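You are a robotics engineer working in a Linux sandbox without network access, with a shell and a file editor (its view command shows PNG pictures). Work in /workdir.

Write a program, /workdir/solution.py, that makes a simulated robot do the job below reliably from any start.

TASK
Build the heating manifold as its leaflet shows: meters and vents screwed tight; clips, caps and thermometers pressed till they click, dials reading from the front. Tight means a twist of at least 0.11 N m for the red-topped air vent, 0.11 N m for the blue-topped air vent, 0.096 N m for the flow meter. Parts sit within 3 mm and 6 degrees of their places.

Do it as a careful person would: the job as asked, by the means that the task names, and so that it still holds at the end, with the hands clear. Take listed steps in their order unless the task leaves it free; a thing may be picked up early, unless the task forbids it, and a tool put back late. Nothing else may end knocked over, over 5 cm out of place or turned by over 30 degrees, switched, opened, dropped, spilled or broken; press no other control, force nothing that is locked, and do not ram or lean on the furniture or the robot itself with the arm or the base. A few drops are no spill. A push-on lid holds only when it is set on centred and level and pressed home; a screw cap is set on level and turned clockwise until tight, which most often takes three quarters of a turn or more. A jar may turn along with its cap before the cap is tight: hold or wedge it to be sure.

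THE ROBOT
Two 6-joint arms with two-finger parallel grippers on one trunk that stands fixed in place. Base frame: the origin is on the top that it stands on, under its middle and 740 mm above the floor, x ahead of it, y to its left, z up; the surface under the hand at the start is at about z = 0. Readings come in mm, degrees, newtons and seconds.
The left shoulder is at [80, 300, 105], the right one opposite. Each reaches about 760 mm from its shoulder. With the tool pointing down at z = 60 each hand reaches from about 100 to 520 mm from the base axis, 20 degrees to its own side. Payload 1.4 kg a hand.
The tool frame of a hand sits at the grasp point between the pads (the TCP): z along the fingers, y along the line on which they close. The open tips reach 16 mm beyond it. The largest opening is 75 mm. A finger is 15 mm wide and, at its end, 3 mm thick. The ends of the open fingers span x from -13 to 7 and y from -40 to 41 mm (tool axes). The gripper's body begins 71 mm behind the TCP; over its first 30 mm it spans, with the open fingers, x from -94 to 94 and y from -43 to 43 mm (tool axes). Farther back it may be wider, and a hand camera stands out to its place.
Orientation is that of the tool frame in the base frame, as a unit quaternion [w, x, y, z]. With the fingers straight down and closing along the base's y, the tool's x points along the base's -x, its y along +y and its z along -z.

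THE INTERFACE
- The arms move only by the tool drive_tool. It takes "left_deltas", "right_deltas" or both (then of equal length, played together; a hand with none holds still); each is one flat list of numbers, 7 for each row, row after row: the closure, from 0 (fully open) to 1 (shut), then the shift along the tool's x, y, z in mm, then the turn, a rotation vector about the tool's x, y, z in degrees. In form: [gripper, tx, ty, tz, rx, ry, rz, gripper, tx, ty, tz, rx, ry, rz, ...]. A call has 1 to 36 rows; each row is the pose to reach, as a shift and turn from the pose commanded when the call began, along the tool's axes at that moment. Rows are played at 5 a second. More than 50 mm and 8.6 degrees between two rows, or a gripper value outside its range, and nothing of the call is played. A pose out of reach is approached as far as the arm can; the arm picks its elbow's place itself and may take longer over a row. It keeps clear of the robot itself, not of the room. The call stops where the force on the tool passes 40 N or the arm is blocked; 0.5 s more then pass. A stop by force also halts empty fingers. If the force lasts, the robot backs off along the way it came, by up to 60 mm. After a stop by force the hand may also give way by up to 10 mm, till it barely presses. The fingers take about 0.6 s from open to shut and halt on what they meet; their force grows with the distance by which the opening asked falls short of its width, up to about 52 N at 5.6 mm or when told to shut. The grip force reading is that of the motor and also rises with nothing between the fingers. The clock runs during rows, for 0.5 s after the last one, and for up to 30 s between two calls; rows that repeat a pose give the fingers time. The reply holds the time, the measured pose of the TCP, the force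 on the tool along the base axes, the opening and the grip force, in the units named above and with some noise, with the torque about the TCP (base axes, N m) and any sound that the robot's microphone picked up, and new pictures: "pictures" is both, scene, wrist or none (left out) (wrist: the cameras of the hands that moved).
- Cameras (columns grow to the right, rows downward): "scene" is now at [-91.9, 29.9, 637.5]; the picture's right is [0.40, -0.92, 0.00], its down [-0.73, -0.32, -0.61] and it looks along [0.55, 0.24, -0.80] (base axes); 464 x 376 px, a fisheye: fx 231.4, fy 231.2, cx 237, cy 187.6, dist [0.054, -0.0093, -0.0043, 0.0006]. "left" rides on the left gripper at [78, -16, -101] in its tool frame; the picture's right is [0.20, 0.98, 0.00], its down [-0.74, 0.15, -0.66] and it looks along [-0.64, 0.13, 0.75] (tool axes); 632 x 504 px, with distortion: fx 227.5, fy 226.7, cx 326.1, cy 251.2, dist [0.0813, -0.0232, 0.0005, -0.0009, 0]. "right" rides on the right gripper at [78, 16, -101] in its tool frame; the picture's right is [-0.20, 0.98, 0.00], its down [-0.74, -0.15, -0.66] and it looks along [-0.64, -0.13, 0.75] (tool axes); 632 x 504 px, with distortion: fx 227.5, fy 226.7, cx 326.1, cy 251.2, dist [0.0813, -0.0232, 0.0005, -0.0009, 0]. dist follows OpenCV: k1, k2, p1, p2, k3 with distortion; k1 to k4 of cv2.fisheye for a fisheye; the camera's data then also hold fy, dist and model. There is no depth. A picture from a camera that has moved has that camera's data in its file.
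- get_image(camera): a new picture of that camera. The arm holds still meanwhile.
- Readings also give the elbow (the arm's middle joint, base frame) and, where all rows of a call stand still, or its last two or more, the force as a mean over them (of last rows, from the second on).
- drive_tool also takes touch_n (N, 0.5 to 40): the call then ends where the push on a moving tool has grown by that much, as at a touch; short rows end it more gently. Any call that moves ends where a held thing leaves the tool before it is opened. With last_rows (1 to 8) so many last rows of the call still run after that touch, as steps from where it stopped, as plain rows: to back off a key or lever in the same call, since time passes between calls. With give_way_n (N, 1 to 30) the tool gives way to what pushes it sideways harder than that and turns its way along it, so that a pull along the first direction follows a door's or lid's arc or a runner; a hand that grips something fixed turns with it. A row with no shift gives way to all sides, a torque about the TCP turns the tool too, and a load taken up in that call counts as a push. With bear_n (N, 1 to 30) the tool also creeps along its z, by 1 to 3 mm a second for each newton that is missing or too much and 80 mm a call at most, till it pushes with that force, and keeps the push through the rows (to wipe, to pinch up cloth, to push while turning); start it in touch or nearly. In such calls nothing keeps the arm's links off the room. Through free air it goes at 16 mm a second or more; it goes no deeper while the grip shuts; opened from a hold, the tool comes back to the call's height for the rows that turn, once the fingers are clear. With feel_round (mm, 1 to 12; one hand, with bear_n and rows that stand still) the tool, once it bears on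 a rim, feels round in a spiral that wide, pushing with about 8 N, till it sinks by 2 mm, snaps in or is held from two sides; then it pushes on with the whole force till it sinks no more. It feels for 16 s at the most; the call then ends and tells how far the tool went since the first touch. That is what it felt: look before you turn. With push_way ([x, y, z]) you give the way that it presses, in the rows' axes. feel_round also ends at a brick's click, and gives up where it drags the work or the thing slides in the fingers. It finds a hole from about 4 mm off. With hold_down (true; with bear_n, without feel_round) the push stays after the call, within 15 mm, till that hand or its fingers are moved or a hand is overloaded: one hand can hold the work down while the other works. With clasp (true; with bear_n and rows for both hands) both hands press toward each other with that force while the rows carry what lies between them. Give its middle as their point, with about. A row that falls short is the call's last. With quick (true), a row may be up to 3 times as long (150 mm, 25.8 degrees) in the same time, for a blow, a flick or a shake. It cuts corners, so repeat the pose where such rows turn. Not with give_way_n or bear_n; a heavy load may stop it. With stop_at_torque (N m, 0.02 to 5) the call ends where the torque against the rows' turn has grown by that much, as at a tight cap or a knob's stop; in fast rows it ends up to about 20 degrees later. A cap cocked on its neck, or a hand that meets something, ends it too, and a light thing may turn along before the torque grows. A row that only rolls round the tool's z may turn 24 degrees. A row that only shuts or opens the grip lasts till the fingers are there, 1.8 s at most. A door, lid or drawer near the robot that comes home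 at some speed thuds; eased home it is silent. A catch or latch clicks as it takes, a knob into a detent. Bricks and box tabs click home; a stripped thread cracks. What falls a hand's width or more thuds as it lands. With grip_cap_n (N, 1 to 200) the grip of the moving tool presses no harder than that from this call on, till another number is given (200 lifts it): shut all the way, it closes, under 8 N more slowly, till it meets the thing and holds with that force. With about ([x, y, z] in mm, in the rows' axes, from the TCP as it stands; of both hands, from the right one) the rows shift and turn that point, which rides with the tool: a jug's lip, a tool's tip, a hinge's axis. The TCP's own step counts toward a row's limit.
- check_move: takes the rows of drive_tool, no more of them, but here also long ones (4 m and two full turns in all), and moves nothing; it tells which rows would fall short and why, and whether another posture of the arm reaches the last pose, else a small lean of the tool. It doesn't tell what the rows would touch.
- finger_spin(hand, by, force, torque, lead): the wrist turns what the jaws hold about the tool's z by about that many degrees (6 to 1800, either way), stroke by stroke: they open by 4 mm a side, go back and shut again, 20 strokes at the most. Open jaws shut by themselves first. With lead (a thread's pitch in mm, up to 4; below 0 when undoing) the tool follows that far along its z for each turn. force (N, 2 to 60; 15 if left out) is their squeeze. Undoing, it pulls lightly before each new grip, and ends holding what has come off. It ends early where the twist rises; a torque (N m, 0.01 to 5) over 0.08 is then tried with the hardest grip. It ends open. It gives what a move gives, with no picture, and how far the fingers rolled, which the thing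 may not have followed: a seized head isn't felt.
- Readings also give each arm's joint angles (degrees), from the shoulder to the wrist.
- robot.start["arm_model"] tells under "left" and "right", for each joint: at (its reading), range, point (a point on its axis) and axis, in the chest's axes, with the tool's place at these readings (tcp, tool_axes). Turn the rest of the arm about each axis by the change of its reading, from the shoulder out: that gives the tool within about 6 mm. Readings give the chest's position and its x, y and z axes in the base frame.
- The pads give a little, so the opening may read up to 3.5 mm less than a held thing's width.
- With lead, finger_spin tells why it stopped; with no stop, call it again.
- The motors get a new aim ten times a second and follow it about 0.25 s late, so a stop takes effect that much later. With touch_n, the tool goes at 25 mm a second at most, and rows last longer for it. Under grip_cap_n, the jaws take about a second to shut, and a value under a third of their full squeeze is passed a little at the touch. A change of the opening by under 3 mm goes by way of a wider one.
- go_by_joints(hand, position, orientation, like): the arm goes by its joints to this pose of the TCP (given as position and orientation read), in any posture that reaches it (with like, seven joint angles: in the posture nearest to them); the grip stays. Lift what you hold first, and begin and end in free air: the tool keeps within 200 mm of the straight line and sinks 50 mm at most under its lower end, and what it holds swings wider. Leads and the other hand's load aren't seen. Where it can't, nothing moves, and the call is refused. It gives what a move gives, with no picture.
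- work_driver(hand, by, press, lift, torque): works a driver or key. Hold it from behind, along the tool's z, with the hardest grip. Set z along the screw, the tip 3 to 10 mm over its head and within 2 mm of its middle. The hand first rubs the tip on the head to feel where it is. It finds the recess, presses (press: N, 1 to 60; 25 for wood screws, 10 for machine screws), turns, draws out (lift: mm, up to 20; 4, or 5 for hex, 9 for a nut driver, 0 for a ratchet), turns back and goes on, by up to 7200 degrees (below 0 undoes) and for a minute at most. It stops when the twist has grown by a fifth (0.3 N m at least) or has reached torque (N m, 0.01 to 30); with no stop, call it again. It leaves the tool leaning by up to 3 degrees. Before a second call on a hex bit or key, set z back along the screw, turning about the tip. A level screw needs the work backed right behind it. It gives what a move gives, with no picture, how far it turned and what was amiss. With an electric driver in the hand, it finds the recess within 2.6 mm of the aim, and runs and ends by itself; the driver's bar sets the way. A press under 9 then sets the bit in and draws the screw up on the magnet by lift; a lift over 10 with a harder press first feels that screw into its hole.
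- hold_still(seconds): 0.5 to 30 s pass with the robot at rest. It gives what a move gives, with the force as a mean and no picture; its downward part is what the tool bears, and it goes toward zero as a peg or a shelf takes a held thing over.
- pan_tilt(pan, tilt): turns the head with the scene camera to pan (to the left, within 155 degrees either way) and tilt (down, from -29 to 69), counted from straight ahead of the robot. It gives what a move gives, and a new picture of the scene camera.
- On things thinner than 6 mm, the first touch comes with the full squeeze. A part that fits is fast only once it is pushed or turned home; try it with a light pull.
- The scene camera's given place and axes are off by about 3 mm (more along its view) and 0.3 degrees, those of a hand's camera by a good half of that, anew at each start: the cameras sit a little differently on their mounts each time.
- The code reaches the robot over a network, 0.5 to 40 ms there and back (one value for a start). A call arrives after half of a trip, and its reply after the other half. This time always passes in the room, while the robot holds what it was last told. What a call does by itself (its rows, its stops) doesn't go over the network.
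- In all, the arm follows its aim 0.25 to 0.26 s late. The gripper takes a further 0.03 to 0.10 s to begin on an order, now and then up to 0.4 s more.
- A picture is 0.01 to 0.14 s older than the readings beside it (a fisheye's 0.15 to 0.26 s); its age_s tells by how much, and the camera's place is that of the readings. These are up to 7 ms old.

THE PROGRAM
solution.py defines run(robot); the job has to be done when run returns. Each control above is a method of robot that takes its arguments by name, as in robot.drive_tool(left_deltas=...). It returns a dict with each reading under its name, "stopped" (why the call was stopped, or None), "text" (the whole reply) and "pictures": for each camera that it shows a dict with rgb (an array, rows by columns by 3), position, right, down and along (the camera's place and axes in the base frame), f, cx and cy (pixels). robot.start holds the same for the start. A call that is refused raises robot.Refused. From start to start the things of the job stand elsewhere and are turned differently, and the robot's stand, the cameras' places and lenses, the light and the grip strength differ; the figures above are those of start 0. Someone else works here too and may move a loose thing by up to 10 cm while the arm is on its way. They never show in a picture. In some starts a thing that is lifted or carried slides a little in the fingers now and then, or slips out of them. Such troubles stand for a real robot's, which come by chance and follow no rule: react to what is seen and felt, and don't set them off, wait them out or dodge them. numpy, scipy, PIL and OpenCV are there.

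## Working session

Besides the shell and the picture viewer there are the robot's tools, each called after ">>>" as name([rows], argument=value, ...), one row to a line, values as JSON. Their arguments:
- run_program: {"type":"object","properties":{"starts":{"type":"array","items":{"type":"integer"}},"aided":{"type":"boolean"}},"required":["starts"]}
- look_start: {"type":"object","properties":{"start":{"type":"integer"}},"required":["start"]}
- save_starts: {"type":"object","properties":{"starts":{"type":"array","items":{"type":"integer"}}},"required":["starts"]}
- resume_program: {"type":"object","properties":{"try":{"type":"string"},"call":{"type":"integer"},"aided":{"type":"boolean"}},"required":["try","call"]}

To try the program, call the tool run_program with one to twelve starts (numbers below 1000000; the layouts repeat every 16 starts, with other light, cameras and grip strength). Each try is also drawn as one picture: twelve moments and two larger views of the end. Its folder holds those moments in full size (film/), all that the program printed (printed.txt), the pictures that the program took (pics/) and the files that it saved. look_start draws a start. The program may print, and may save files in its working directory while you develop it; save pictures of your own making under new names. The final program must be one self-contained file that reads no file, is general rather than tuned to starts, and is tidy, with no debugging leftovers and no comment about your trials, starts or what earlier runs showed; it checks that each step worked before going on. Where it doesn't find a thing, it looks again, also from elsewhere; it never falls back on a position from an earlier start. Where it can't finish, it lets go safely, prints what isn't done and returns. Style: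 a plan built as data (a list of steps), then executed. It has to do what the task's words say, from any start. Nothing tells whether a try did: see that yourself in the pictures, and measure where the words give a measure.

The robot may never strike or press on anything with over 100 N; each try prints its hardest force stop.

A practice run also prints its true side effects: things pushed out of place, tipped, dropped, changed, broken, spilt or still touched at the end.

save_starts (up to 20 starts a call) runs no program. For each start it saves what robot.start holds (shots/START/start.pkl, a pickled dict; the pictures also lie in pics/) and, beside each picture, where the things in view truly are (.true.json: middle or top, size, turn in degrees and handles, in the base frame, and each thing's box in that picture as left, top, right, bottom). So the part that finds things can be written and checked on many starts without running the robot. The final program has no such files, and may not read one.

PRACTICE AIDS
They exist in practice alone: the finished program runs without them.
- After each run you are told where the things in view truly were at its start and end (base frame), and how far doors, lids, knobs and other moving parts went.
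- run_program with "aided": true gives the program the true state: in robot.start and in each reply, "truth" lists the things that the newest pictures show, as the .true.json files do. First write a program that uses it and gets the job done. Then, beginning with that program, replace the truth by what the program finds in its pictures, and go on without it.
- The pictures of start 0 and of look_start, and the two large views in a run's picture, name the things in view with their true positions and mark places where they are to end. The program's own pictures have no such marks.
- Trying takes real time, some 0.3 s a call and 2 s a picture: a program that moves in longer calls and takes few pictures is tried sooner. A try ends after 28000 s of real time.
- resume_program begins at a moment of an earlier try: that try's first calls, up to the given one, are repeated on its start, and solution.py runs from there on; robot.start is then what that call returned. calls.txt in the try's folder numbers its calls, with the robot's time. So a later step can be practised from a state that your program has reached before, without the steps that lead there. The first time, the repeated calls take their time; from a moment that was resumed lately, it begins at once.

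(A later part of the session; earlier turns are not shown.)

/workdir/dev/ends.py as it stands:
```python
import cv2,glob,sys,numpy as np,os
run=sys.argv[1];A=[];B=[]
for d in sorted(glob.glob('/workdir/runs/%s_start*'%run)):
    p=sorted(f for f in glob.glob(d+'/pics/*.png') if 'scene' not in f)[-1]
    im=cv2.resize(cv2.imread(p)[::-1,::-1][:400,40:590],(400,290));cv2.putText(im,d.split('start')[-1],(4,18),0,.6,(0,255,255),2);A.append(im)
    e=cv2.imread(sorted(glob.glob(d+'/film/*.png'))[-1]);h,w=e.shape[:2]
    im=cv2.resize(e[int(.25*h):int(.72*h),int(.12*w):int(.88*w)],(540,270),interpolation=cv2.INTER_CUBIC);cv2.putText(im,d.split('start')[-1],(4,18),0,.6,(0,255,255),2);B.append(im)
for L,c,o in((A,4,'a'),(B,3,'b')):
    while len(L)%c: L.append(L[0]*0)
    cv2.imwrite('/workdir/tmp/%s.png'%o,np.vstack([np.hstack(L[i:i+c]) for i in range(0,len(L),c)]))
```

>>> run_program(starts=[316,317,318,319,320,321,322,323,324,325,326,327])

```text
start 316: the program ran to its end; ended at 1325 s after 655 calls; force stops 0; side effects: none; picture: runs/032_start316/film.png
truly, at the start (base frame, mm): red-ended manifold bar middle [331.0, 630.0, 42.0], turned 4.0 degrees; blue-ended manifold bar middle [336.0, 550.0, 42.0], turned 4.0 degrees; valve insert middle [469.0, -236.0, 15.0], turned 95.0 degrees; valve insert middle [598.0, -68.0, 15.0], turned 174.0 degrees; valve insert middle [540.0, -197.0, 15.0], turned 36.0 degrees; bar clip middle [265.0, 13.0, 42.0], turned -90.0 degrees; bar clip middle [282.0, -44.0, 42.0], turned 113.0 degrees; bar clip middle [265.0, -111.0, 42.0], turned -90.0 degrees; bar clip middle [279.0, -180.0, 42.0], turned 32.0 degrees; flow meter middle [400.0, 13.0, 38.0], turned -90.0 degrees; flow meter middle [400.0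, -49.0, 38.0], turned -90.0 degrees; flow meter middle [400.0, -111.0, 38.0], turned -90.0 degrees; valve cap middle [467.0, 13.0, 32.0], turned -90.0 degrees; valve cap middle [467.0, -49.0, 32.0], turned -90.0 degrees; valve cap middle [467.0, -111.0, 32.0], turned -90.0 degrees; red-topped air vent middle [556.0, -141.0, 30.0], turned -80.0 degrees
truly, at the end (base frame, mm): red-ended manifold bar middle [383.0, 232.0, 49.0], turned -90.0 degrees; blue-ended manifold bar middle [287.0, 232.0, 49.0], turned -90.0 degrees; bar clip middle [287.0, 315.0, 45.0], turned -89.0 degrees; bar clip middle [383.0, 145.0, 45.0], turned 90.0 degrees; bar clip middle [383.0, 315.0, 45.0], turned -90.0 degrees; bar clip middle [287.0, 145.0, 45.0], turned 90.0 degrees; flow meter middle [383.0, 230.0, 94.0], turned -75.0 degrees; flow meter middle [383.0, 280.0, 94.0], turned -30.0 degrees; flow meter middle [383.0, 180.0, 94.0], turned -45.0 degrees; valve cap middle [287.0, 231.0, 84.0], turned -74.0 degrees; valve cap middle [287.0, 281.0, 84.0], turned -90.0 degrees; valve cap middle [287.0, 181.0, 84.0], turned -46.0 degrees; red-topped air vent middle [382.0, 109.0, 95.0], turned -6.0 degrees; blue-topped air vent middle [286.0, 110.0, 95.0], turned -20.0 degrees; dial thermometer middle [383.0, 351.0, 83.0], turned -89.0 degrees; dial thermometer middle [287.0, 352.0, 83.0], turned -90.0 degrees
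blue bar on the plate, set in: the blue bar slipped out of the fingers
The manifold is built.

start 317: the program ran to its end; ended at 1406 s after 666 calls; force stops 0; side effects: none; picture: runs/032_start317/film.png
truly, at the start (base frame, mm): red-ended manifold bar middle [352.0, 608.0, 42.0], turned -5.0 degrees; blue-ended manifold bar middle [345.0, 528.0, 42.0], turned -5.0 degrees; valve insert middle [558.0, -101.0, 15.0], turned -33.0 degrees; valve insert middle [378.0, 57.0, 15.0], turned 116.0 degrees; bar clip middle [265.0, 13.0, 42.0], turned -90.0 degrees; bar clip middle [265.0, -49.0, 42.0], turned -90.0 degrees; bar clip middle [284.0, -125.0, 42.0], turned -93.0 degrees; bar clip middle [265.0, -173.0, 42.0], turned -90.0 degrees; flow meter middle [400.0, 13.0, 38.0], turned -90.0 degrees; flow meter middle [400.0, -49.0, 38.0], turned -90.0 degrees; flow meter middle [400.0, -111.0, 38.0], turned -90.0 degrees; valve cap middle [467.0, 13.0, 32.0], turned -90.0 degrees; valve cap middle [467.0, -49.0, 32.0], turned -90.0 degrees; valve cap middle [467.0, -111.0, 32.0], turned -90.0 degrees; red-topped air vent middle [106.0, -161.0, 30.0], turned -140.0 degrees; blue-topped air vent middle [685.0, -142.0, 30.0], turned -117.0 degrees
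truly, at the end (base frame, mm): red-ended manifold bar middle [383.0, 232.0, 49.0], turned -90.0 degrees; blue-ended manifold bar middle [287.0, 232.0, 49.0], turned -90.0 degrees; bar clip middle [383.0, 315.0, 45.0], turned -90.0 degrees; bar clip middle [383.0, 145.0, 45.0], turned -90.0 degrees; bar clip middle [287.0, 315.0, 45.0], turned -90.0 degrees; bar clip middle [287.0, 145.0, 45.0], turned -90.0 degrees; flow meter middle [383.0, 231.0, 94.0], turned -75.0 degrees; flow meter middle [383.0, 281.0, 94.0], turned -15.0 degrees; flow meter middle [383.0, 181.0, 94.0], turned -45.0 degrees; valve cap middle [287.0, 231.0, 84.0], turned -74.0 degrees; valve cap middle [287.0, 281.0, 84.0], turned -88.0 degrees; valve cap middle [287.0, 181.0, 84.0], turned -45.0 degrees; red-topped air vent middle [382.0, 110.0, 95.0], turned -35.0 degrees; blue-topped air vent middle [286.0, 110.0, 95.0], turned -74.0 degrees; dial thermometer middle [383.0, 352.0, 83.0], turned -90.0 degrees; dial thermometer middle [288.0, 352.0, 83.0], turned -90.0 degrees
blue thermometer on the blue bar, pressed till it clicks: the blue thermometer has shifted
The manifold is built.

start 318: the program ran to its end; ended at 1452 s after 671 calls; force stops 0; side effects: none; picture: runs/032_start318/film.png
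truly, at the start (base frame, mm): red-ended manifold bar middle [336.0, 511.0, 42.0], turned 2.0 degrees; blue-ended manifold bar middle [339.0, 431.0, 42.0], turned 2.0 degrees; valve insert middle [161.0, -243.0, 15.0], turned 172.0 degrees; valve insert middle [335.0, -149.0, 20.0], turned -90.0 degrees; valve insert middle [372.0, -321.0, 15.0], turned 176.0 degrees; bar clip middle [265.0, -87.0, 42.0], turned -90.0 degrees; bar clip middle [265.0, -149.0, 42.0], turned -90.0 degrees; bar clip middle [265.0, -211.0, 42.0], turned -90.0 degrees; bar clip middle [265.0, -273.0, 42.0], turned -90.0 degrees; flow meter middle [400.0, -87.0, 38.0], turned -90.0 degrees; flow meter middle [400.0, -149.0, 38.0], turned -90.0 degrees; flow meter middle [400.0, -211.0, 38.0], turned -90.0 degrees; valve cap middle [467.0, -87.0, 32.0], turned -90.0 degrees; valve cap middle [467.0, -149.0, 32.0], turned -90.0 degrees; valve cap middle [485.0, -214.0, 32.0], turned -1.0 degrees; red-topped air vent middle [260.0, -350.0, 30.0], turned -81.0 degrees
truly, at the end (base frame, mm): red-ended manifold bar middle [383.0, 131.0, 49.0], turned -90.0 degrees; blue-ended manifold bar middle [287.0, 131.0, 49.0], turned -90.0 degrees; bar clip middle [383.0, 215.0, 45.0], turned 90.0 degrees; bar clip middle [383.0, 45.0, 45.0], turned -90.0 degrees; bar clip middle [287.0, 215.0, 45.0], turned -90.0 degrees; bar clip middle [287.0, 45.0, 45.0], turned -90.0 degrees; flow meter middle [383.0, 129.0, 94.0], turned -120.0 degrees; flow meter middle [383.0, 179.0, 94.0], turned -105.0 degrees; flow meter middle [383.0, 79.0, 94.0], turned -16.0 degrees; valve cap middle [287.0, 80.0, 84.0], turned -59.0 degrees; valve cap middle [287.0, 180.0, 84.0], turned -44.0 degrees; valve cap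 middle [287.0, 130.0, 84.0], turned 74.0 degrees; red-topped air vent middle [382.0, 8.0, 95.0], turned 8.0 degrees; blue-topped air vent middle [286.0, 9.0, 95.0], turned 5.0 degrees; dial thermometer middle [384.0, 250.0, 83.0], turned -89.0 degrees; dial thermometer middle [288.0, 251.0, 83.0], turned -89.0 degrees
The manifold is built.

start 319: the program ran to its end; ended at 1356 s after 637 calls; force stops 0; side effects: none; picture: runs/032_start319/film.png
truly, at the start (base frame, mm): red-ended manifold bar middle [199.0, 630.0, 37.0], turned -5.0 degrees; blue-ended manifold bar middle [314.0, 480.0, 42.0], turned 0.0 degrees; valve insert middle [292.0, 9.0, 15.0], turned -39.0 degrees; valve insert middle [537.0, -84.0, 15.0], turned 6.0 degrees; valve insert middle [425.0, 60.0, 15.0], turned 105.0 degrees; bar clip middle [215.0, -37.0, 42.0], turned -90.0 degrees; bar clip middle [215.0, -99.0, 42.0], turned -90.0 degrees; bar clip middle [215.0, -161.0, 42.0], turned -90.0 degrees; bar clip middle [230.0, -217.0, 42.0], turned -151.0 degrees; flow meter middle [350.0, -37.0, 38.0], turned -90.0 degrees; flow meter middle [350.0, -99.0, 38.0], turned -90.0 degrees; flow meter middle [350.0, -161.0, 38.0], turned -90.0 degrees; valve cap middle [417.0, -37.0, 32.0], turned -90.0 degrees; valve cap middle [417.0, -99.0, 32.0], turned -90.0 degrees; valve cap middle [417.0, -161.0, 32.0], turned -90.0 degrees; red-topped air vent middle [502.0, -137.0, 30.0], turned 121.0 degrees
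truly, at the end (base frame, mm): red-ended manifold bar middle [333.0, 181.0, 49.0], turned -90.0 degrees; blue-ended manifold bar middle [237.0, 181.0, 49.0], turned -90.0 degrees; bar clip middle [333.0, 95.0, 45.0], turned -90.0 degrees; bar clip middle [333.0, 265.0, 45.0], turned 90.0 degrees; bar clip middle [237.0, 265.0, 45.0], turned -90.0 degrees; bar clip middle [237.0, 95.0, 45.0], turned -90.0 degrees; flow meter middle [333.0, 180.0, 94.0], turned -90.0 degrees; flow meter middle [333.0, 230.0, 94.0], turned -1.0 degrees; flow meter middle [333.0, 130.0, 94.0], turned -30.0 degrees; valve cap middle [237.0, 230.0, 84.0], turned -134.0 degrees; valve cap middle [237.0, 130.0, 84.0], turned -45.0 degrees; valve cap middle [237.0, 180.0, 84.0], turned -61.0 degrees; red-topped air vent middle [332.0, 59.0, 95.0], turned 166.0 degrees; blue-topped air vent middle [236.0, 59.0, 95.0], turned -34.0 degrees; dial thermometer middle [334.0, 301.0, 83.0], turned -90.0 degrees; dial thermometer middle [238.0, 301.0, 83.0], turned -90.0 degrees
The manifold is built.

start 320: the program ran to its end; ended at 1377 s after 652 calls; force stops 0; side effects: none; picture: runs/032_start320/film.png
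truly, at the start (base frame, mm): red-ended manifold bar middle [364.0, 610.0, 42.0], turned 0.0 degrees; blue-ended manifold bar middle [263.0, 718.0, 37.0], turned 11.0 degrees; valve insert middle [168.0, 310.0, 15.0], turned -92.0 degrees; valve insert middle [536.0, -78.0, 10.0], turned -94.0 degrees; valve insert middle [225.0, -248.0, 15.0], turned -29.0 degrees; bar clip middle [265.0, 13.0, 42.0], turned -90.0 degrees; bar clip middle [265.0, -49.0, 42.0], turned -90.0 degrees; bar clip middle [250.0, -101.0, 42.0], turned 91.0 degrees; bar clip middle [265.0, -173.0, 42.0], turned -90.0 degrees; flow meter middle [400.0, 13.0, 38.0], turned -90.0 degrees; flow meter middle [400.0, -49.0, 38.0], turned -90.0 degrees; flow meter middle [400.0, -111.0, 38.0], turned -90.0 degrees; valve cap middle [467.0, 13.0, 32.0], turned -90.0 degrees; valve cap middle [458.0, -39.0, 32.0], turned -56.0 degrees; valve cap middle [455.0, -104.0, 32.0], turned 100.0 degrees; red-topped air vent middle [644.0, -124.0, 30.0], turned 58.0 degrees
truly, at the end (base frame, mm): red-ended manifold bar middle [383.0, 232.0, 49.0], turned -90.0 degrees; blue-ended manifold bar middle [287.0, 232.0, 49.0], turned -90.0 degrees; bar clip middle [383.0, 315.0, 45.0], turned 90.0 degrees; bar clip middle [383.0, 145.0, 45.0], turned -90.0 degrees; bar clip middle [287.0, 315.0, 45.0], turned 90.0 degrees; bar clip middle [287.0, 145.0, 45.0], turned -90.0 degrees; flow meter middle [383.0, 231.0, 94.0], turned -76.0 degrees; flow meter middle [383.0, 281.0, 94.0], turned 0.0 degrees; flow meter middle [383.0, 181.0, 94.0], turned -46.0 degrees; valve cap middle [287.0, 231.0, 84.0], turned -1.0 degrees; valve cap middle [287.0, 281.0, 84.0], turned -56.0 degrees; valve cap middle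 [287.0, 181.0, 84.0], turned 145.0 degrees; red-topped air vent middle [382.0, 110.0, 95.0], turned 88.0 degrees; blue-topped air vent middle [286.0, 110.0, 95.0], turned -32.0 degrees; dial thermometer middle [384.0, 352.0, 83.0], turned -91.0 degrees; dial thermometer middle [288.0, 352.0, 83.0], turned -90.0 degrees
The manifold is built.

start 321: the program ran to its end; ended at 1316 s after 628 calls; force stops 0; side effects: none; picture: runs/032_start321/film.png
truly, at the start (base frame, mm): red-ended manifold bar middle [290.0, 531.0, 37.0], turned -1.0 degrees; blue-ended manifold bar middle [364.0, 330.0, 42.0], turned 0.0 degrees; valve insert middle [151.0, -222.0, 15.0], turned -120.0 degrees; valve insert middle [198.0, -41.0, 15.0], turned -177.0 degrees; bar clip middle [265.0, -187.0, 42.0], turned -90.0 degrees; bar clip middle [273.0, -236.0, 42.0], turned -81.0 degrees; bar clip middle [265.0, -311.0, 42.0], turned -90.0 degrees; bar clip middle [265.0, -373.0, 42.0], turned -90.0 degrees; flow meter middle [400.0, -187.0, 38.0], turned -90.0 degrees; flow meter middle [400.0, -249.0, 38.0], turned -90.0 degrees; flow meter middle [400.0, -311.0, 38.0], turned -90.0 degrees; valve cap middle [467.0, -187.0, 32.0], turned -90.0 degrees; valve cap middle [467.0, -249.0, 32.0], turned -90.0 degrees; valve cap middle [486.0, -317.0, 32.0], turned 86.0 degrees; red-topped air vent middle [279.0, -465.0, 14.0], turned 10.0 degrees; blue-topped air vent middle [552.0, -247.0, 30.0], turned 91.0 degrees
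truly, at the end (base frame, mm): red-ended manifold bar middle [383.0, 31.0, 49.0], turned -90.0 degrees; blue-ended manifold bar middle [287.0, 31.0, 49.0], turned -90.0 degrees; bar clip middle [383.0, 115.0, 45.0], turned -90.0 degrees; bar clip middle [287.0, 115.0, 45.0], turned -90.0 degrees; bar clip middle [287.0, -55.0, 45.0], turned 90.0 degrees; bar clip middle [383.0, -55.0, 45.0], turned 90.0 degrees; flow meter middle [383.0, -21.0, 94.0], turned -15.0 degrees; flow meter middle [383.0, 79.0, 94.0], turned -45.0 degrees; flow meter middle [383.0, 29.0, 94.0], turned -45.0 degrees; valve cap middle [287.0, 79.0, 84.0], turned -44.0 degrees; valve cap middle [287.0, -21.0, 84.0], turned -31.0 degrees; valve cap middle [287.0, 29.0, 84.0], turned 146.0 degrees; red-topped air vent middle [382.0, -92.0, 95.0], turned 47.0 degrees; blue-topped air vent middle [286.0, -92.0, 95.0], turned 151.0 degrees; dial thermometer middle [384.0, 151.0, 83.0], turned -89.0 degrees; dial thermometer middle [288.0, 150.0, 83.0], turned -89.0 degrees
The manifold is built.

start 322: the program ran to its end; ended at 1355 s after 656 calls; force stops 0; side effects: none; picture: runs/032_start322/film.png
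truly, at the start (base frame, mm): red-ended manifold bar middle [349.0, 306.0, 42.0], turned 2.0 degrees; blue-ended manifold bar middle [351.0, 226.0, 42.0], turned 2.0 degrees; valve insert middle [166.0, -218.0, 15.0], turned -180.0 degrees; valve insert middle [196.0, -306.0, 15.0], turned -34.0 degrees; valve insert middle [162.0, -443.0, 15.0], turned -163.0 degrees; bar clip middle [265.0, -287.0, 42.0], turned -90.0 degrees; bar clip middle [265.0, -349.0, 42.0], turned -90.0 degrees; bar clip middle [265.0, -411.0, 42.0], turned -90.0 degrees; bar clip middle [245.0, -478.0, 42.0], turned -121.0 degrees; flow meter middle [400.0, -287.0, 38.0], turned -90.0 degrees; flow meter middle [400.0, -349.0, 38.0], turned -90.0 degrees; flow meter middle [400.0, -411.0, 38.0], turned -90.0 degrees; valve cap middle [467.0, -287.0, 32.0], turned -90.0 degrees; valve cap middle [448.0, -348.0, 32.0], turned -17.0 degrees; valve cap middle [467.0, -411.0, 32.0], turned -90.0 degrees; red-topped air vent middle [115.0, -520.0, 30.0], turned 68.0 degrees
truly, at the end (base frame, mm): red-ended manifold bar middle [383.0, -68.0, 49.0], turned -90.0 degrees; blue-ended manifold bar middle [287.0, -69.0, 49.0], turned -90.0 degrees; bar clip middle [287.0, -155.0, 45.0], turned -90.0 degrees; bar clip middle [287.0, 15.0, 45.0], turned 90.0 degrees; bar clip middle [383.0, 15.0, 45.0], turned 90.0 degrees; bar clip middle [383.0, -155.0, 45.0], turned 90.0 degrees; flow meter middle [383.0, -69.0, 94.0], turned 0.0 degrees; flow meter middle [383.0, -119.0, 94.0], turned 0.0 degrees; flow meter middle [383.0, -19.0, 94.0], turned 1.0 degrees; valve cap middle [287.0, -120.0, 84.0], turned -31.0 degrees; valve cap middle [287.0, -20.0, 84.0], turned 74.0 degrees; valve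 cap middle [287.0, -70.0, 84.0], turned -15.0 degrees; red-topped air vent middle [382.0, -190.0, 95.0], turned 172.0 degrees; blue-topped air vent middle [286.0, -191.0, 95.0], turned -16.0 degrees; dial thermometer middle [384.0, 52.0, 83.0], turned -89.0 degrees; dial thermometer middle [288.0, 51.0, 83.0], turned -90.0 degrees
The manifold is built.

start 323: the program ran to its end; ended at 1575 s after 737 calls; force stops 0; side effects: none; picture: runs/032_start323/film.png
truly, at the start (base frame, mm): red-ended manifold bar middle [394.0, 466.0, 37.0], turned 9.0 degrees; blue-ended manifold bar middle [357.0, 327.0, 42.0], turned -3.0 degrees; valve insert middle [203.0, -42.0, 15.0], turned -44.0 degrees; valve insert middle [289.0, -424.0, 15.0], turned 85.0 degrees; valve insert middle [602.0, -415.0, 15.0], turned -136.0 degrees; bar clip middle [265.0, -187.0, 42.0], turned -90.0 degrees; bar clip middle [285.0, -237.0, 42.0], turned -95.0 degrees; bar clip middle [265.0, -311.0, 42.0], turned -90.0 degrees; bar clip middle [280.0, -359.0, 42.0], turned -52.0 degrees; flow meter middle [400.0, -187.0, 38.0], turned -90.0 degrees; flow meter middle [400.0, -249.0, 38.0], turned -90.0 degrees; flow meter middle [400.0, -311.0, 38.0], turned -90.0 degrees; valve cap middle [467.0, -187.0, 32.0], turned -90.0 degrees; valve cap middle [467.0, -249.0, 32.0], turned -90.0 degrees; valve cap middle [467.0, -311.0, 32.0], turned -90.0 degrees; red-topped air vent middle [154.0, -229.0, 30.0], turned -178.0 degrees
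truly, at the end (base frame, mm): red-ended manifold bar middle [383.0, 31.0, 49.0], turned -90.0 degrees; blue-ended manifold bar middle [287.0, 32.0, 49.0], turned -90.0 degrees; bar clip middle [383.0, 115.0, 45.0], turned -90.0 degrees; bar clip middle [383.0, -55.0, 45.0], turned -90.0 degrees; bar clip middle [287.0, -55.0, 45.0], turned 90.0 degrees; bar clip middle [287.0, 115.0, 45.0], turned 90.0 degrees; flow meter middle [383.0, -20.0, 94.0], turned -135.0 degrees; flow meter middle [383.0, 80.0, 94.0], turned -31.0 degrees; flow meter middle [383.0, 30.0, 94.0], turned -45.0 degrees; valve cap middle [287.0, 30.0, 84.0], turned -89.0 degrees; valve cap middle [287.0, -20.0, 84.0], turned -46.0 degrees; valve cap middle [287.0, 80.0, 84.0], turned 15.0 degrees; red-topped air vent middle [382.0, -91.0, 95.0], turned -59.0 degrees; blue-topped air vent middle [286.0, -91.0, 95.0], turned 130.0 degrees; dial thermometer middle [384.0, 151.0, 83.0], turned -89.0 degrees; dial thermometer middle [288.0, 151.0, 83.0], turned -90.0 degrees
valve insert on the blue bar, set in: the valve insert slipped out of the fingers
valve insert on the blue bar, set in: the valve insert has shifted
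valve insert on the blue bar, set in: the valve insert has shifted
valve insert on the blue bar, set in: the valve insert has shifted
valve insert on the blue bar, set in: no valve insert is within reach
valve insert on the blue bar, set in: the valve insert has shifted
valve insert on the blue bar, set in: the valve insert cannot be set in as it is held
valve insert on the blue bar, set in: the fingers do not get round the valve insert
valve insert on the blue bar, set in: the valve insert has shifted
valve insert on the blue bar, set in: the valve insert has shifted
The manifold is built.

start 324: the program ran to its end; ended at 1343 s after 641 calls; force stops 0; side effects: none; picture: runs/032_start324/film.png
truly, at the start (base frame, mm): red-ended manifold bar middle [356.0, 479.0, 42.0], turned -1.0 degrees; blue-ended manifold bar middle [355.0, 399.0, 42.0], turned -1.0 degrees; valve insert middle [200.0, -175.0, 15.0], turned 146.0 degrees; valve insert middle [279.0, -414.0, 15.0], turned 89.0 degrees; valve insert middle [186.0, 5.0, 15.0], turned -109.0 degrees; bar clip middle [276.0, -129.0, 42.0], turned 164.0 degrees; bar clip middle [265.0, -199.0, 42.0], turned -90.0 degrees; bar clip middle [265.0, -261.0, 42.0], turned -90.0 degrees; bar clip middle [265.0, -323.0, 42.0], turned -90.0 degrees; flow meter middle [400.0, -137.0, 38.0], turned -90.0 degrees; flow meter middle [400.0, -199.0, 38.0], turned -90.0 degrees; flow meter middle [400.0, -261.0, 38.0], turned -90.0 degrees; valve cap middle [485.0, -131.0, 32.0], turned -94.0 degrees; valve cap middle [467.0, -199.0, 32.0], turned -90.0 degrees; valve cap middle [467.0, -261.0, 32.0], turned -90.0 degrees; red-topped air vent middle [483.0, -58.0, 30.0], turned 158.0 degrees
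truly, at the end (base frame, mm): red-ended manifold bar middle [383.0, 82.0, 49.0], turned -90.0 degrees; blue-ended manifold bar middle [287.0, 82.0, 49.0], turned -90.0 degrees; bar clip middle [383.0, 165.0, 45.0], turned 90.0 degrees; bar clip middle [383.0, -5.0, 45.0], turned -90.0 degrees; bar clip middle [287.0, 165.0, 45.0], turned -90.0 degrees; bar clip middle [287.0, -5.0, 45.0], turned 89.0 degrees; flow meter middle [383.0, 130.0, 94.0], turned -151.0 degrees; flow meter middle [383.0, 80.0, 94.0], turned -30.0 degrees; flow meter middle [383.0, 30.0, 94.0], turned -90.0 degrees; valve cap middle [287.0, 80.0, 84.0], turned -64.0 degrees; valve cap middle [287.0, 130.0, 84.0], turned -71.0 degrees; valve cap middle [287.0, 30.0, 84.0], turned -16.0 degrees; red-topped air vent middle [382.0, -41.0, 95.0], turned 156.0 degrees; blue-topped air vent middle [286.0, -41.0, 95.0], turned 68.0 degrees; dial thermometer middle [384.0, 201.0, 83.0], turned -89.0 degrees; dial thermometer middle [288.0, 201.0, 83.0], turned -90.0 degrees
The manifold is built.

start 325: the program ran to its end; ended at 1410 s after 665 calls; force stops 0; side effects: none; picture: runs/032_start325/film.png
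truly, at the start (base frame, mm): red-ended manifold bar middle [319.0, 464.0, 42.0], turned 13.0 degrees; blue-ended manifold bar middle [337.0, 386.0, 42.0], turned 13.0 degrees; valve insert middle [475.0, 179.0, 15.0], turned 35.0 degrees; valve insert middle [554.0, -262.0, 15.0], turned 172.0 degrees; valve insert middle [485.0, -23.0, 15.0], turned -145.0 degrees; bar clip middle [265.0, -137.0, 42.0], turned -90.0 degrees; bar clip middle [247.0, -192.0, 42.0], turned 56.0 degrees; bar clip middle [265.0, -261.0, 42.0], turned -90.0 degrees; bar clip middle [251.0, -381.0, 23.0], turned -175.0 degrees; flow meter middle [400.0, -137.0, 38.0], turned -90.0 degrees; flow meter middle [400.0, -199.0, 38.0], turned -90.0 degrees; flow meter middle [400.0, -261.0, 38.0], turned -90.0 degrees; valve cap middle [467.0, -137.0, 32.0], turned -90.0 degrees; valve cap middle [467.0, -199.0, 32.0], turned -90.0 degrees; valve cap middle [467.0, -261.0, 32.0], turned -90.0 degrees; red-topped air vent middle [569.0, -203.0, 30.0], turned -146.0 degrees
truly, at the end (base frame, mm): red-ended manifold bar middle [383.0, 81.0, 49.0], turned -90.0 degrees; blue-ended manifold bar middle [287.0, 82.0, 49.0], turned -90.0 degrees; bar clip middle [383.0, 165.0, 45.0], turned -90.0 degrees; bar clip middle [383.0, -5.0, 45.0], turned 90.0 degrees; bar clip middle [287.0, 165.0, 45.0], turned -90.0 degrees; bar clip middle [287.0, -5.0, 45.0], turned -90.0 degrees; flow meter middle [383.0, 130.0, 94.0], turned -135.0 degrees; flow meter middle [383.0, 80.0, 94.0], turned -15.0 degrees; flow meter middle [383.0, 30.0, 94.0], turned -15.0 degrees; valve cap middle [287.0, 81.0, 84.0], turned -88.0 degrees; valve cap middle [287.0, 131.0, 84.0], turned 0.0 degrees; valve cap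 middle [287.0, 31.0, 84.0], turned -2.0 degrees; red-topped air vent middle [382.0, -41.0, 95.0], turned -102.0 degrees; blue-topped air vent middle [286.0, -40.0, 95.0], turned -179.0 degrees; dial thermometer middle [384.0, 201.0, 83.0], turned -89.0 degrees; dial thermometer middle [288.0, 201.0, 83.0], turned -89.0 degrees
valve cap on the blue bar, pressed till it clicks: the valve cap is not where it was seen
The manifold is built.

start 326: the program ran to its end; ended at 1334 s after 646 calls; force stops 0; side effects: none; picture: runs/032_start326/film.png
truly, at the start (base frame, mm): red-ended manifold bar middle [359.0, 704.0, 37.0], turned 54.0 degrees; blue-ended manifold bar middle [364.0, 530.0, 42.0], turned 0.0 degrees; valve insert middle [566.0, -42.0, 15.0], turned 49.0 degrees; valve insert middle [138.0, -172.0, 15.0], turned 86.0 degrees; bar clip middle [265.0, 13.0, 42.0], turned -90.0 degrees; bar clip middle [265.0, -49.0, 42.0], turned -90.0 degrees; bar clip middle [248.0, -97.0, 42.0], turned -152.0 degrees; bar clip middle [265.0, -173.0, 42.0], turned -90.0 degrees; flow meter middle [400.0, 13.0, 38.0], turned -90.0 degrees; flow meter middle [400.0, -49.0, 38.0], turned -90.0 degrees; flow meter middle [400.0, -111.0, 38.0], turned -90.0 degrees; valve cap middle [453.0, 10.0, 32.0], turned 133.0 degrees; valve cap middle [467.0, -49.0, 32.0], turned -90.0 degrees; valve cap middle [467.0, -111.0, 32.0], turned -90.0 degrees; red-topped air vent middle [638.0, -41.0, 30.0], turned -134.0 degrees; blue-topped air vent middle [581.0, -205.0, 30.0], turned -139.0 degrees
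truly, at the end (base frame, mm): red-ended manifold bar middle [383.0, 232.0, 49.0], turned -90.0 degrees; blue-ended manifold bar middle [287.0, 232.0, 49.0], turned -90.0 degrees; bar clip middle [383.0, 315.0, 45.0], turned -90.0 degrees; bar clip middle [287.0, 315.0, 45.0], turned -90.0 degrees; bar clip middle [287.0, 145.0, 45.0], turned -90.0 degrees; bar clip middle [383.0, 145.0, 45.0], turned -90.0 degrees; flow meter middle [383.0, 231.0, 94.0], turned -105.0 degrees; flow meter middle [383.0, 281.0, 94.0], turned -119.0 degrees; flow meter middle [383.0, 181.0, 94.0], turned -45.0 degrees; valve cap middle [287.0, 230.0, 84.0], turned 163.0 degrees; valve cap middle [287.0, 280.0, 84.0], turned -90.0 degrees; valve cap middle [287.0, 180.0, 84.0], turned -31.0 degrees; red-topped air vent middle [382.0, 110.0, 95.0], turned -118.0 degrees; blue-topped air vent middle [286.0, 109.0, 95.0], turned 153.0 degrees; dial thermometer middle [384.0, 351.0, 83.0], turned -89.0 degrees; dial thermometer middle [288.0, 351.0, 83.0], turned -90.0 degrees
blue vent on the blue bar, screwed tight: the arm was stopped on its way
blue vent on the blue bar, screwed tight: the blue vent slipped out of the fingers
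The manifold is built.

start 327: the program ran to its end; ended at 1255 s after 621 calls; force stops 0; side effects: none; picture: runs/032_start327/film.png
truly, at the start (base frame, mm): red-ended manifold bar middle [341.0, 613.0, 42.0], turned 2.0 degrees; blue-ended manifold bar middle [343.0, 533.0, 42.0], turned 2.0 degrees; valve insert middle [139.0, 159.0, 15.0], turned -66.0 degrees; valve insert middle [202.0, 121.0, 15.0], turned -38.0 degrees; valve insert middle [151.0, 81.0, 15.0], turned 38.0 degrees; bar clip middle [265.0, 13.0, 42.0], turned -90.0 degrees; bar clip middle [265.0, -49.0, 42.0], turned -90.0 degrees; bar clip middle [263.0, -95.0, 42.0], turned 95.0 degrees; bar clip middle [257.0, -168.0, 42.0], turned 20.0 degrees; flow meter middle [400.0, 13.0, 38.0], turned -90.0 degrees; flow meter middle [400.0, -49.0, 38.0], turned -90.0 degrees; flow meter middle [400.0, -111.0, 38.0], turned -90.0 degrees; valve cap middle [467.0, 13.0, 32.0], turned -90.0 degrees; valve cap middle [454.0, -57.0, 32.0], turned -29.0 degrees; valve cap middle [467.0, -111.0, 32.0], turned -90.0 degrees; red-topped air vent middle [198.0, -35.0, 30.0], turned -10.0 degrees
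truly, at the end (base frame, mm): red-ended manifold bar middle [383.0, 232.0, 49.0], turned -90.0 degrees; blue-ended manifold bar middle [287.0, 232.0, 49.0], turned -90.0 degrees; bar clip middle [383.0, 315.0, 45.0], turned -90.0 degrees; bar clip middle [383.0, 145.0, 45.0], turned -90.0 degrees; bar clip middle [287.0, 315.0, 45.0], turned 90.0 degrees; bar clip middle [287.0, 145.0, 45.0], turned 90.0 degrees; flow meter middle [383.0, 230.0, 94.0], turned -75.0 degrees; flow meter middle [383.0, 280.0, 94.0], turned -121.0 degrees; flow meter middle [383.0, 180.0, 94.0], turned -31.0 degrees; valve cap middle [287.0, 231.0, 84.0], turned -76.0 degrees; valve cap middle [287.0, 281.0, 84.0], turned -31.0 degrees; valve cap middle [287.0, 181.0, 84.0], turned -46.0 degrees; red-topped air vent middle [382.0, 109.0, 95.0], turned 50.0 degrees; blue-topped air vent middle [286.0, 110.0, 95.0], turned 97.0 degrees; dial thermometer middle [383.0, 351.0, 83.0], turned -91.0 degrees; dial thermometer middle [288.0, 352.0, 83.0], turned -90.0 degrees
blue thermometer on the blue bar, pressed till it clicks: the blue thermometer has shifted
The manifold is built.
```

```bash
cd /workdir && python dev/ends.py 032 && ls runs/032_start323 && cat runs/032_start323/printed.txt && ls runs/032_start323/pics | wc -l && head -5 runs/032_start323/calls.txt && cat runs/032_start326/printed.txt
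```

```text
calls.txt
film
film.png
pics
printed.txt
solution.py
valve insert on the blue bar, set in: the valve insert slipped out of the fingers
valve insert on the blue bar, set in: the valve insert has shifted
valve insert on the blue bar, set in: the valve insert has shifted
valve insert on the blue bar, set in: the valve insert has shifted
valve insert on the blue bar, set in: no valve insert is within reach
valve insert on the blue bar, set in: the valve insert has shifted
valve insert on the blue bar, set in: the valve insert cannot be set in as it is held
valve insert on the blue bar, set in: the fingers do not get round the valve insert
valve insert on the blue bar, set in: the valve insert has shifted
valve insert on the blue bar, set in: the valve insert has shifted
The manifold is built.
254
1 4.0 s drive_tool
2 7.4 s drive_tool
3 8.6 s pan_tilt
4 14.4 s drive_tool
5 14.5 s get_image
blue vent on the blue bar, screwed tight: the arm was stopped on its way
blue vent on the blue bar, screwed tight: the blue vent slipped out of the fingers
The manifold is built.
```

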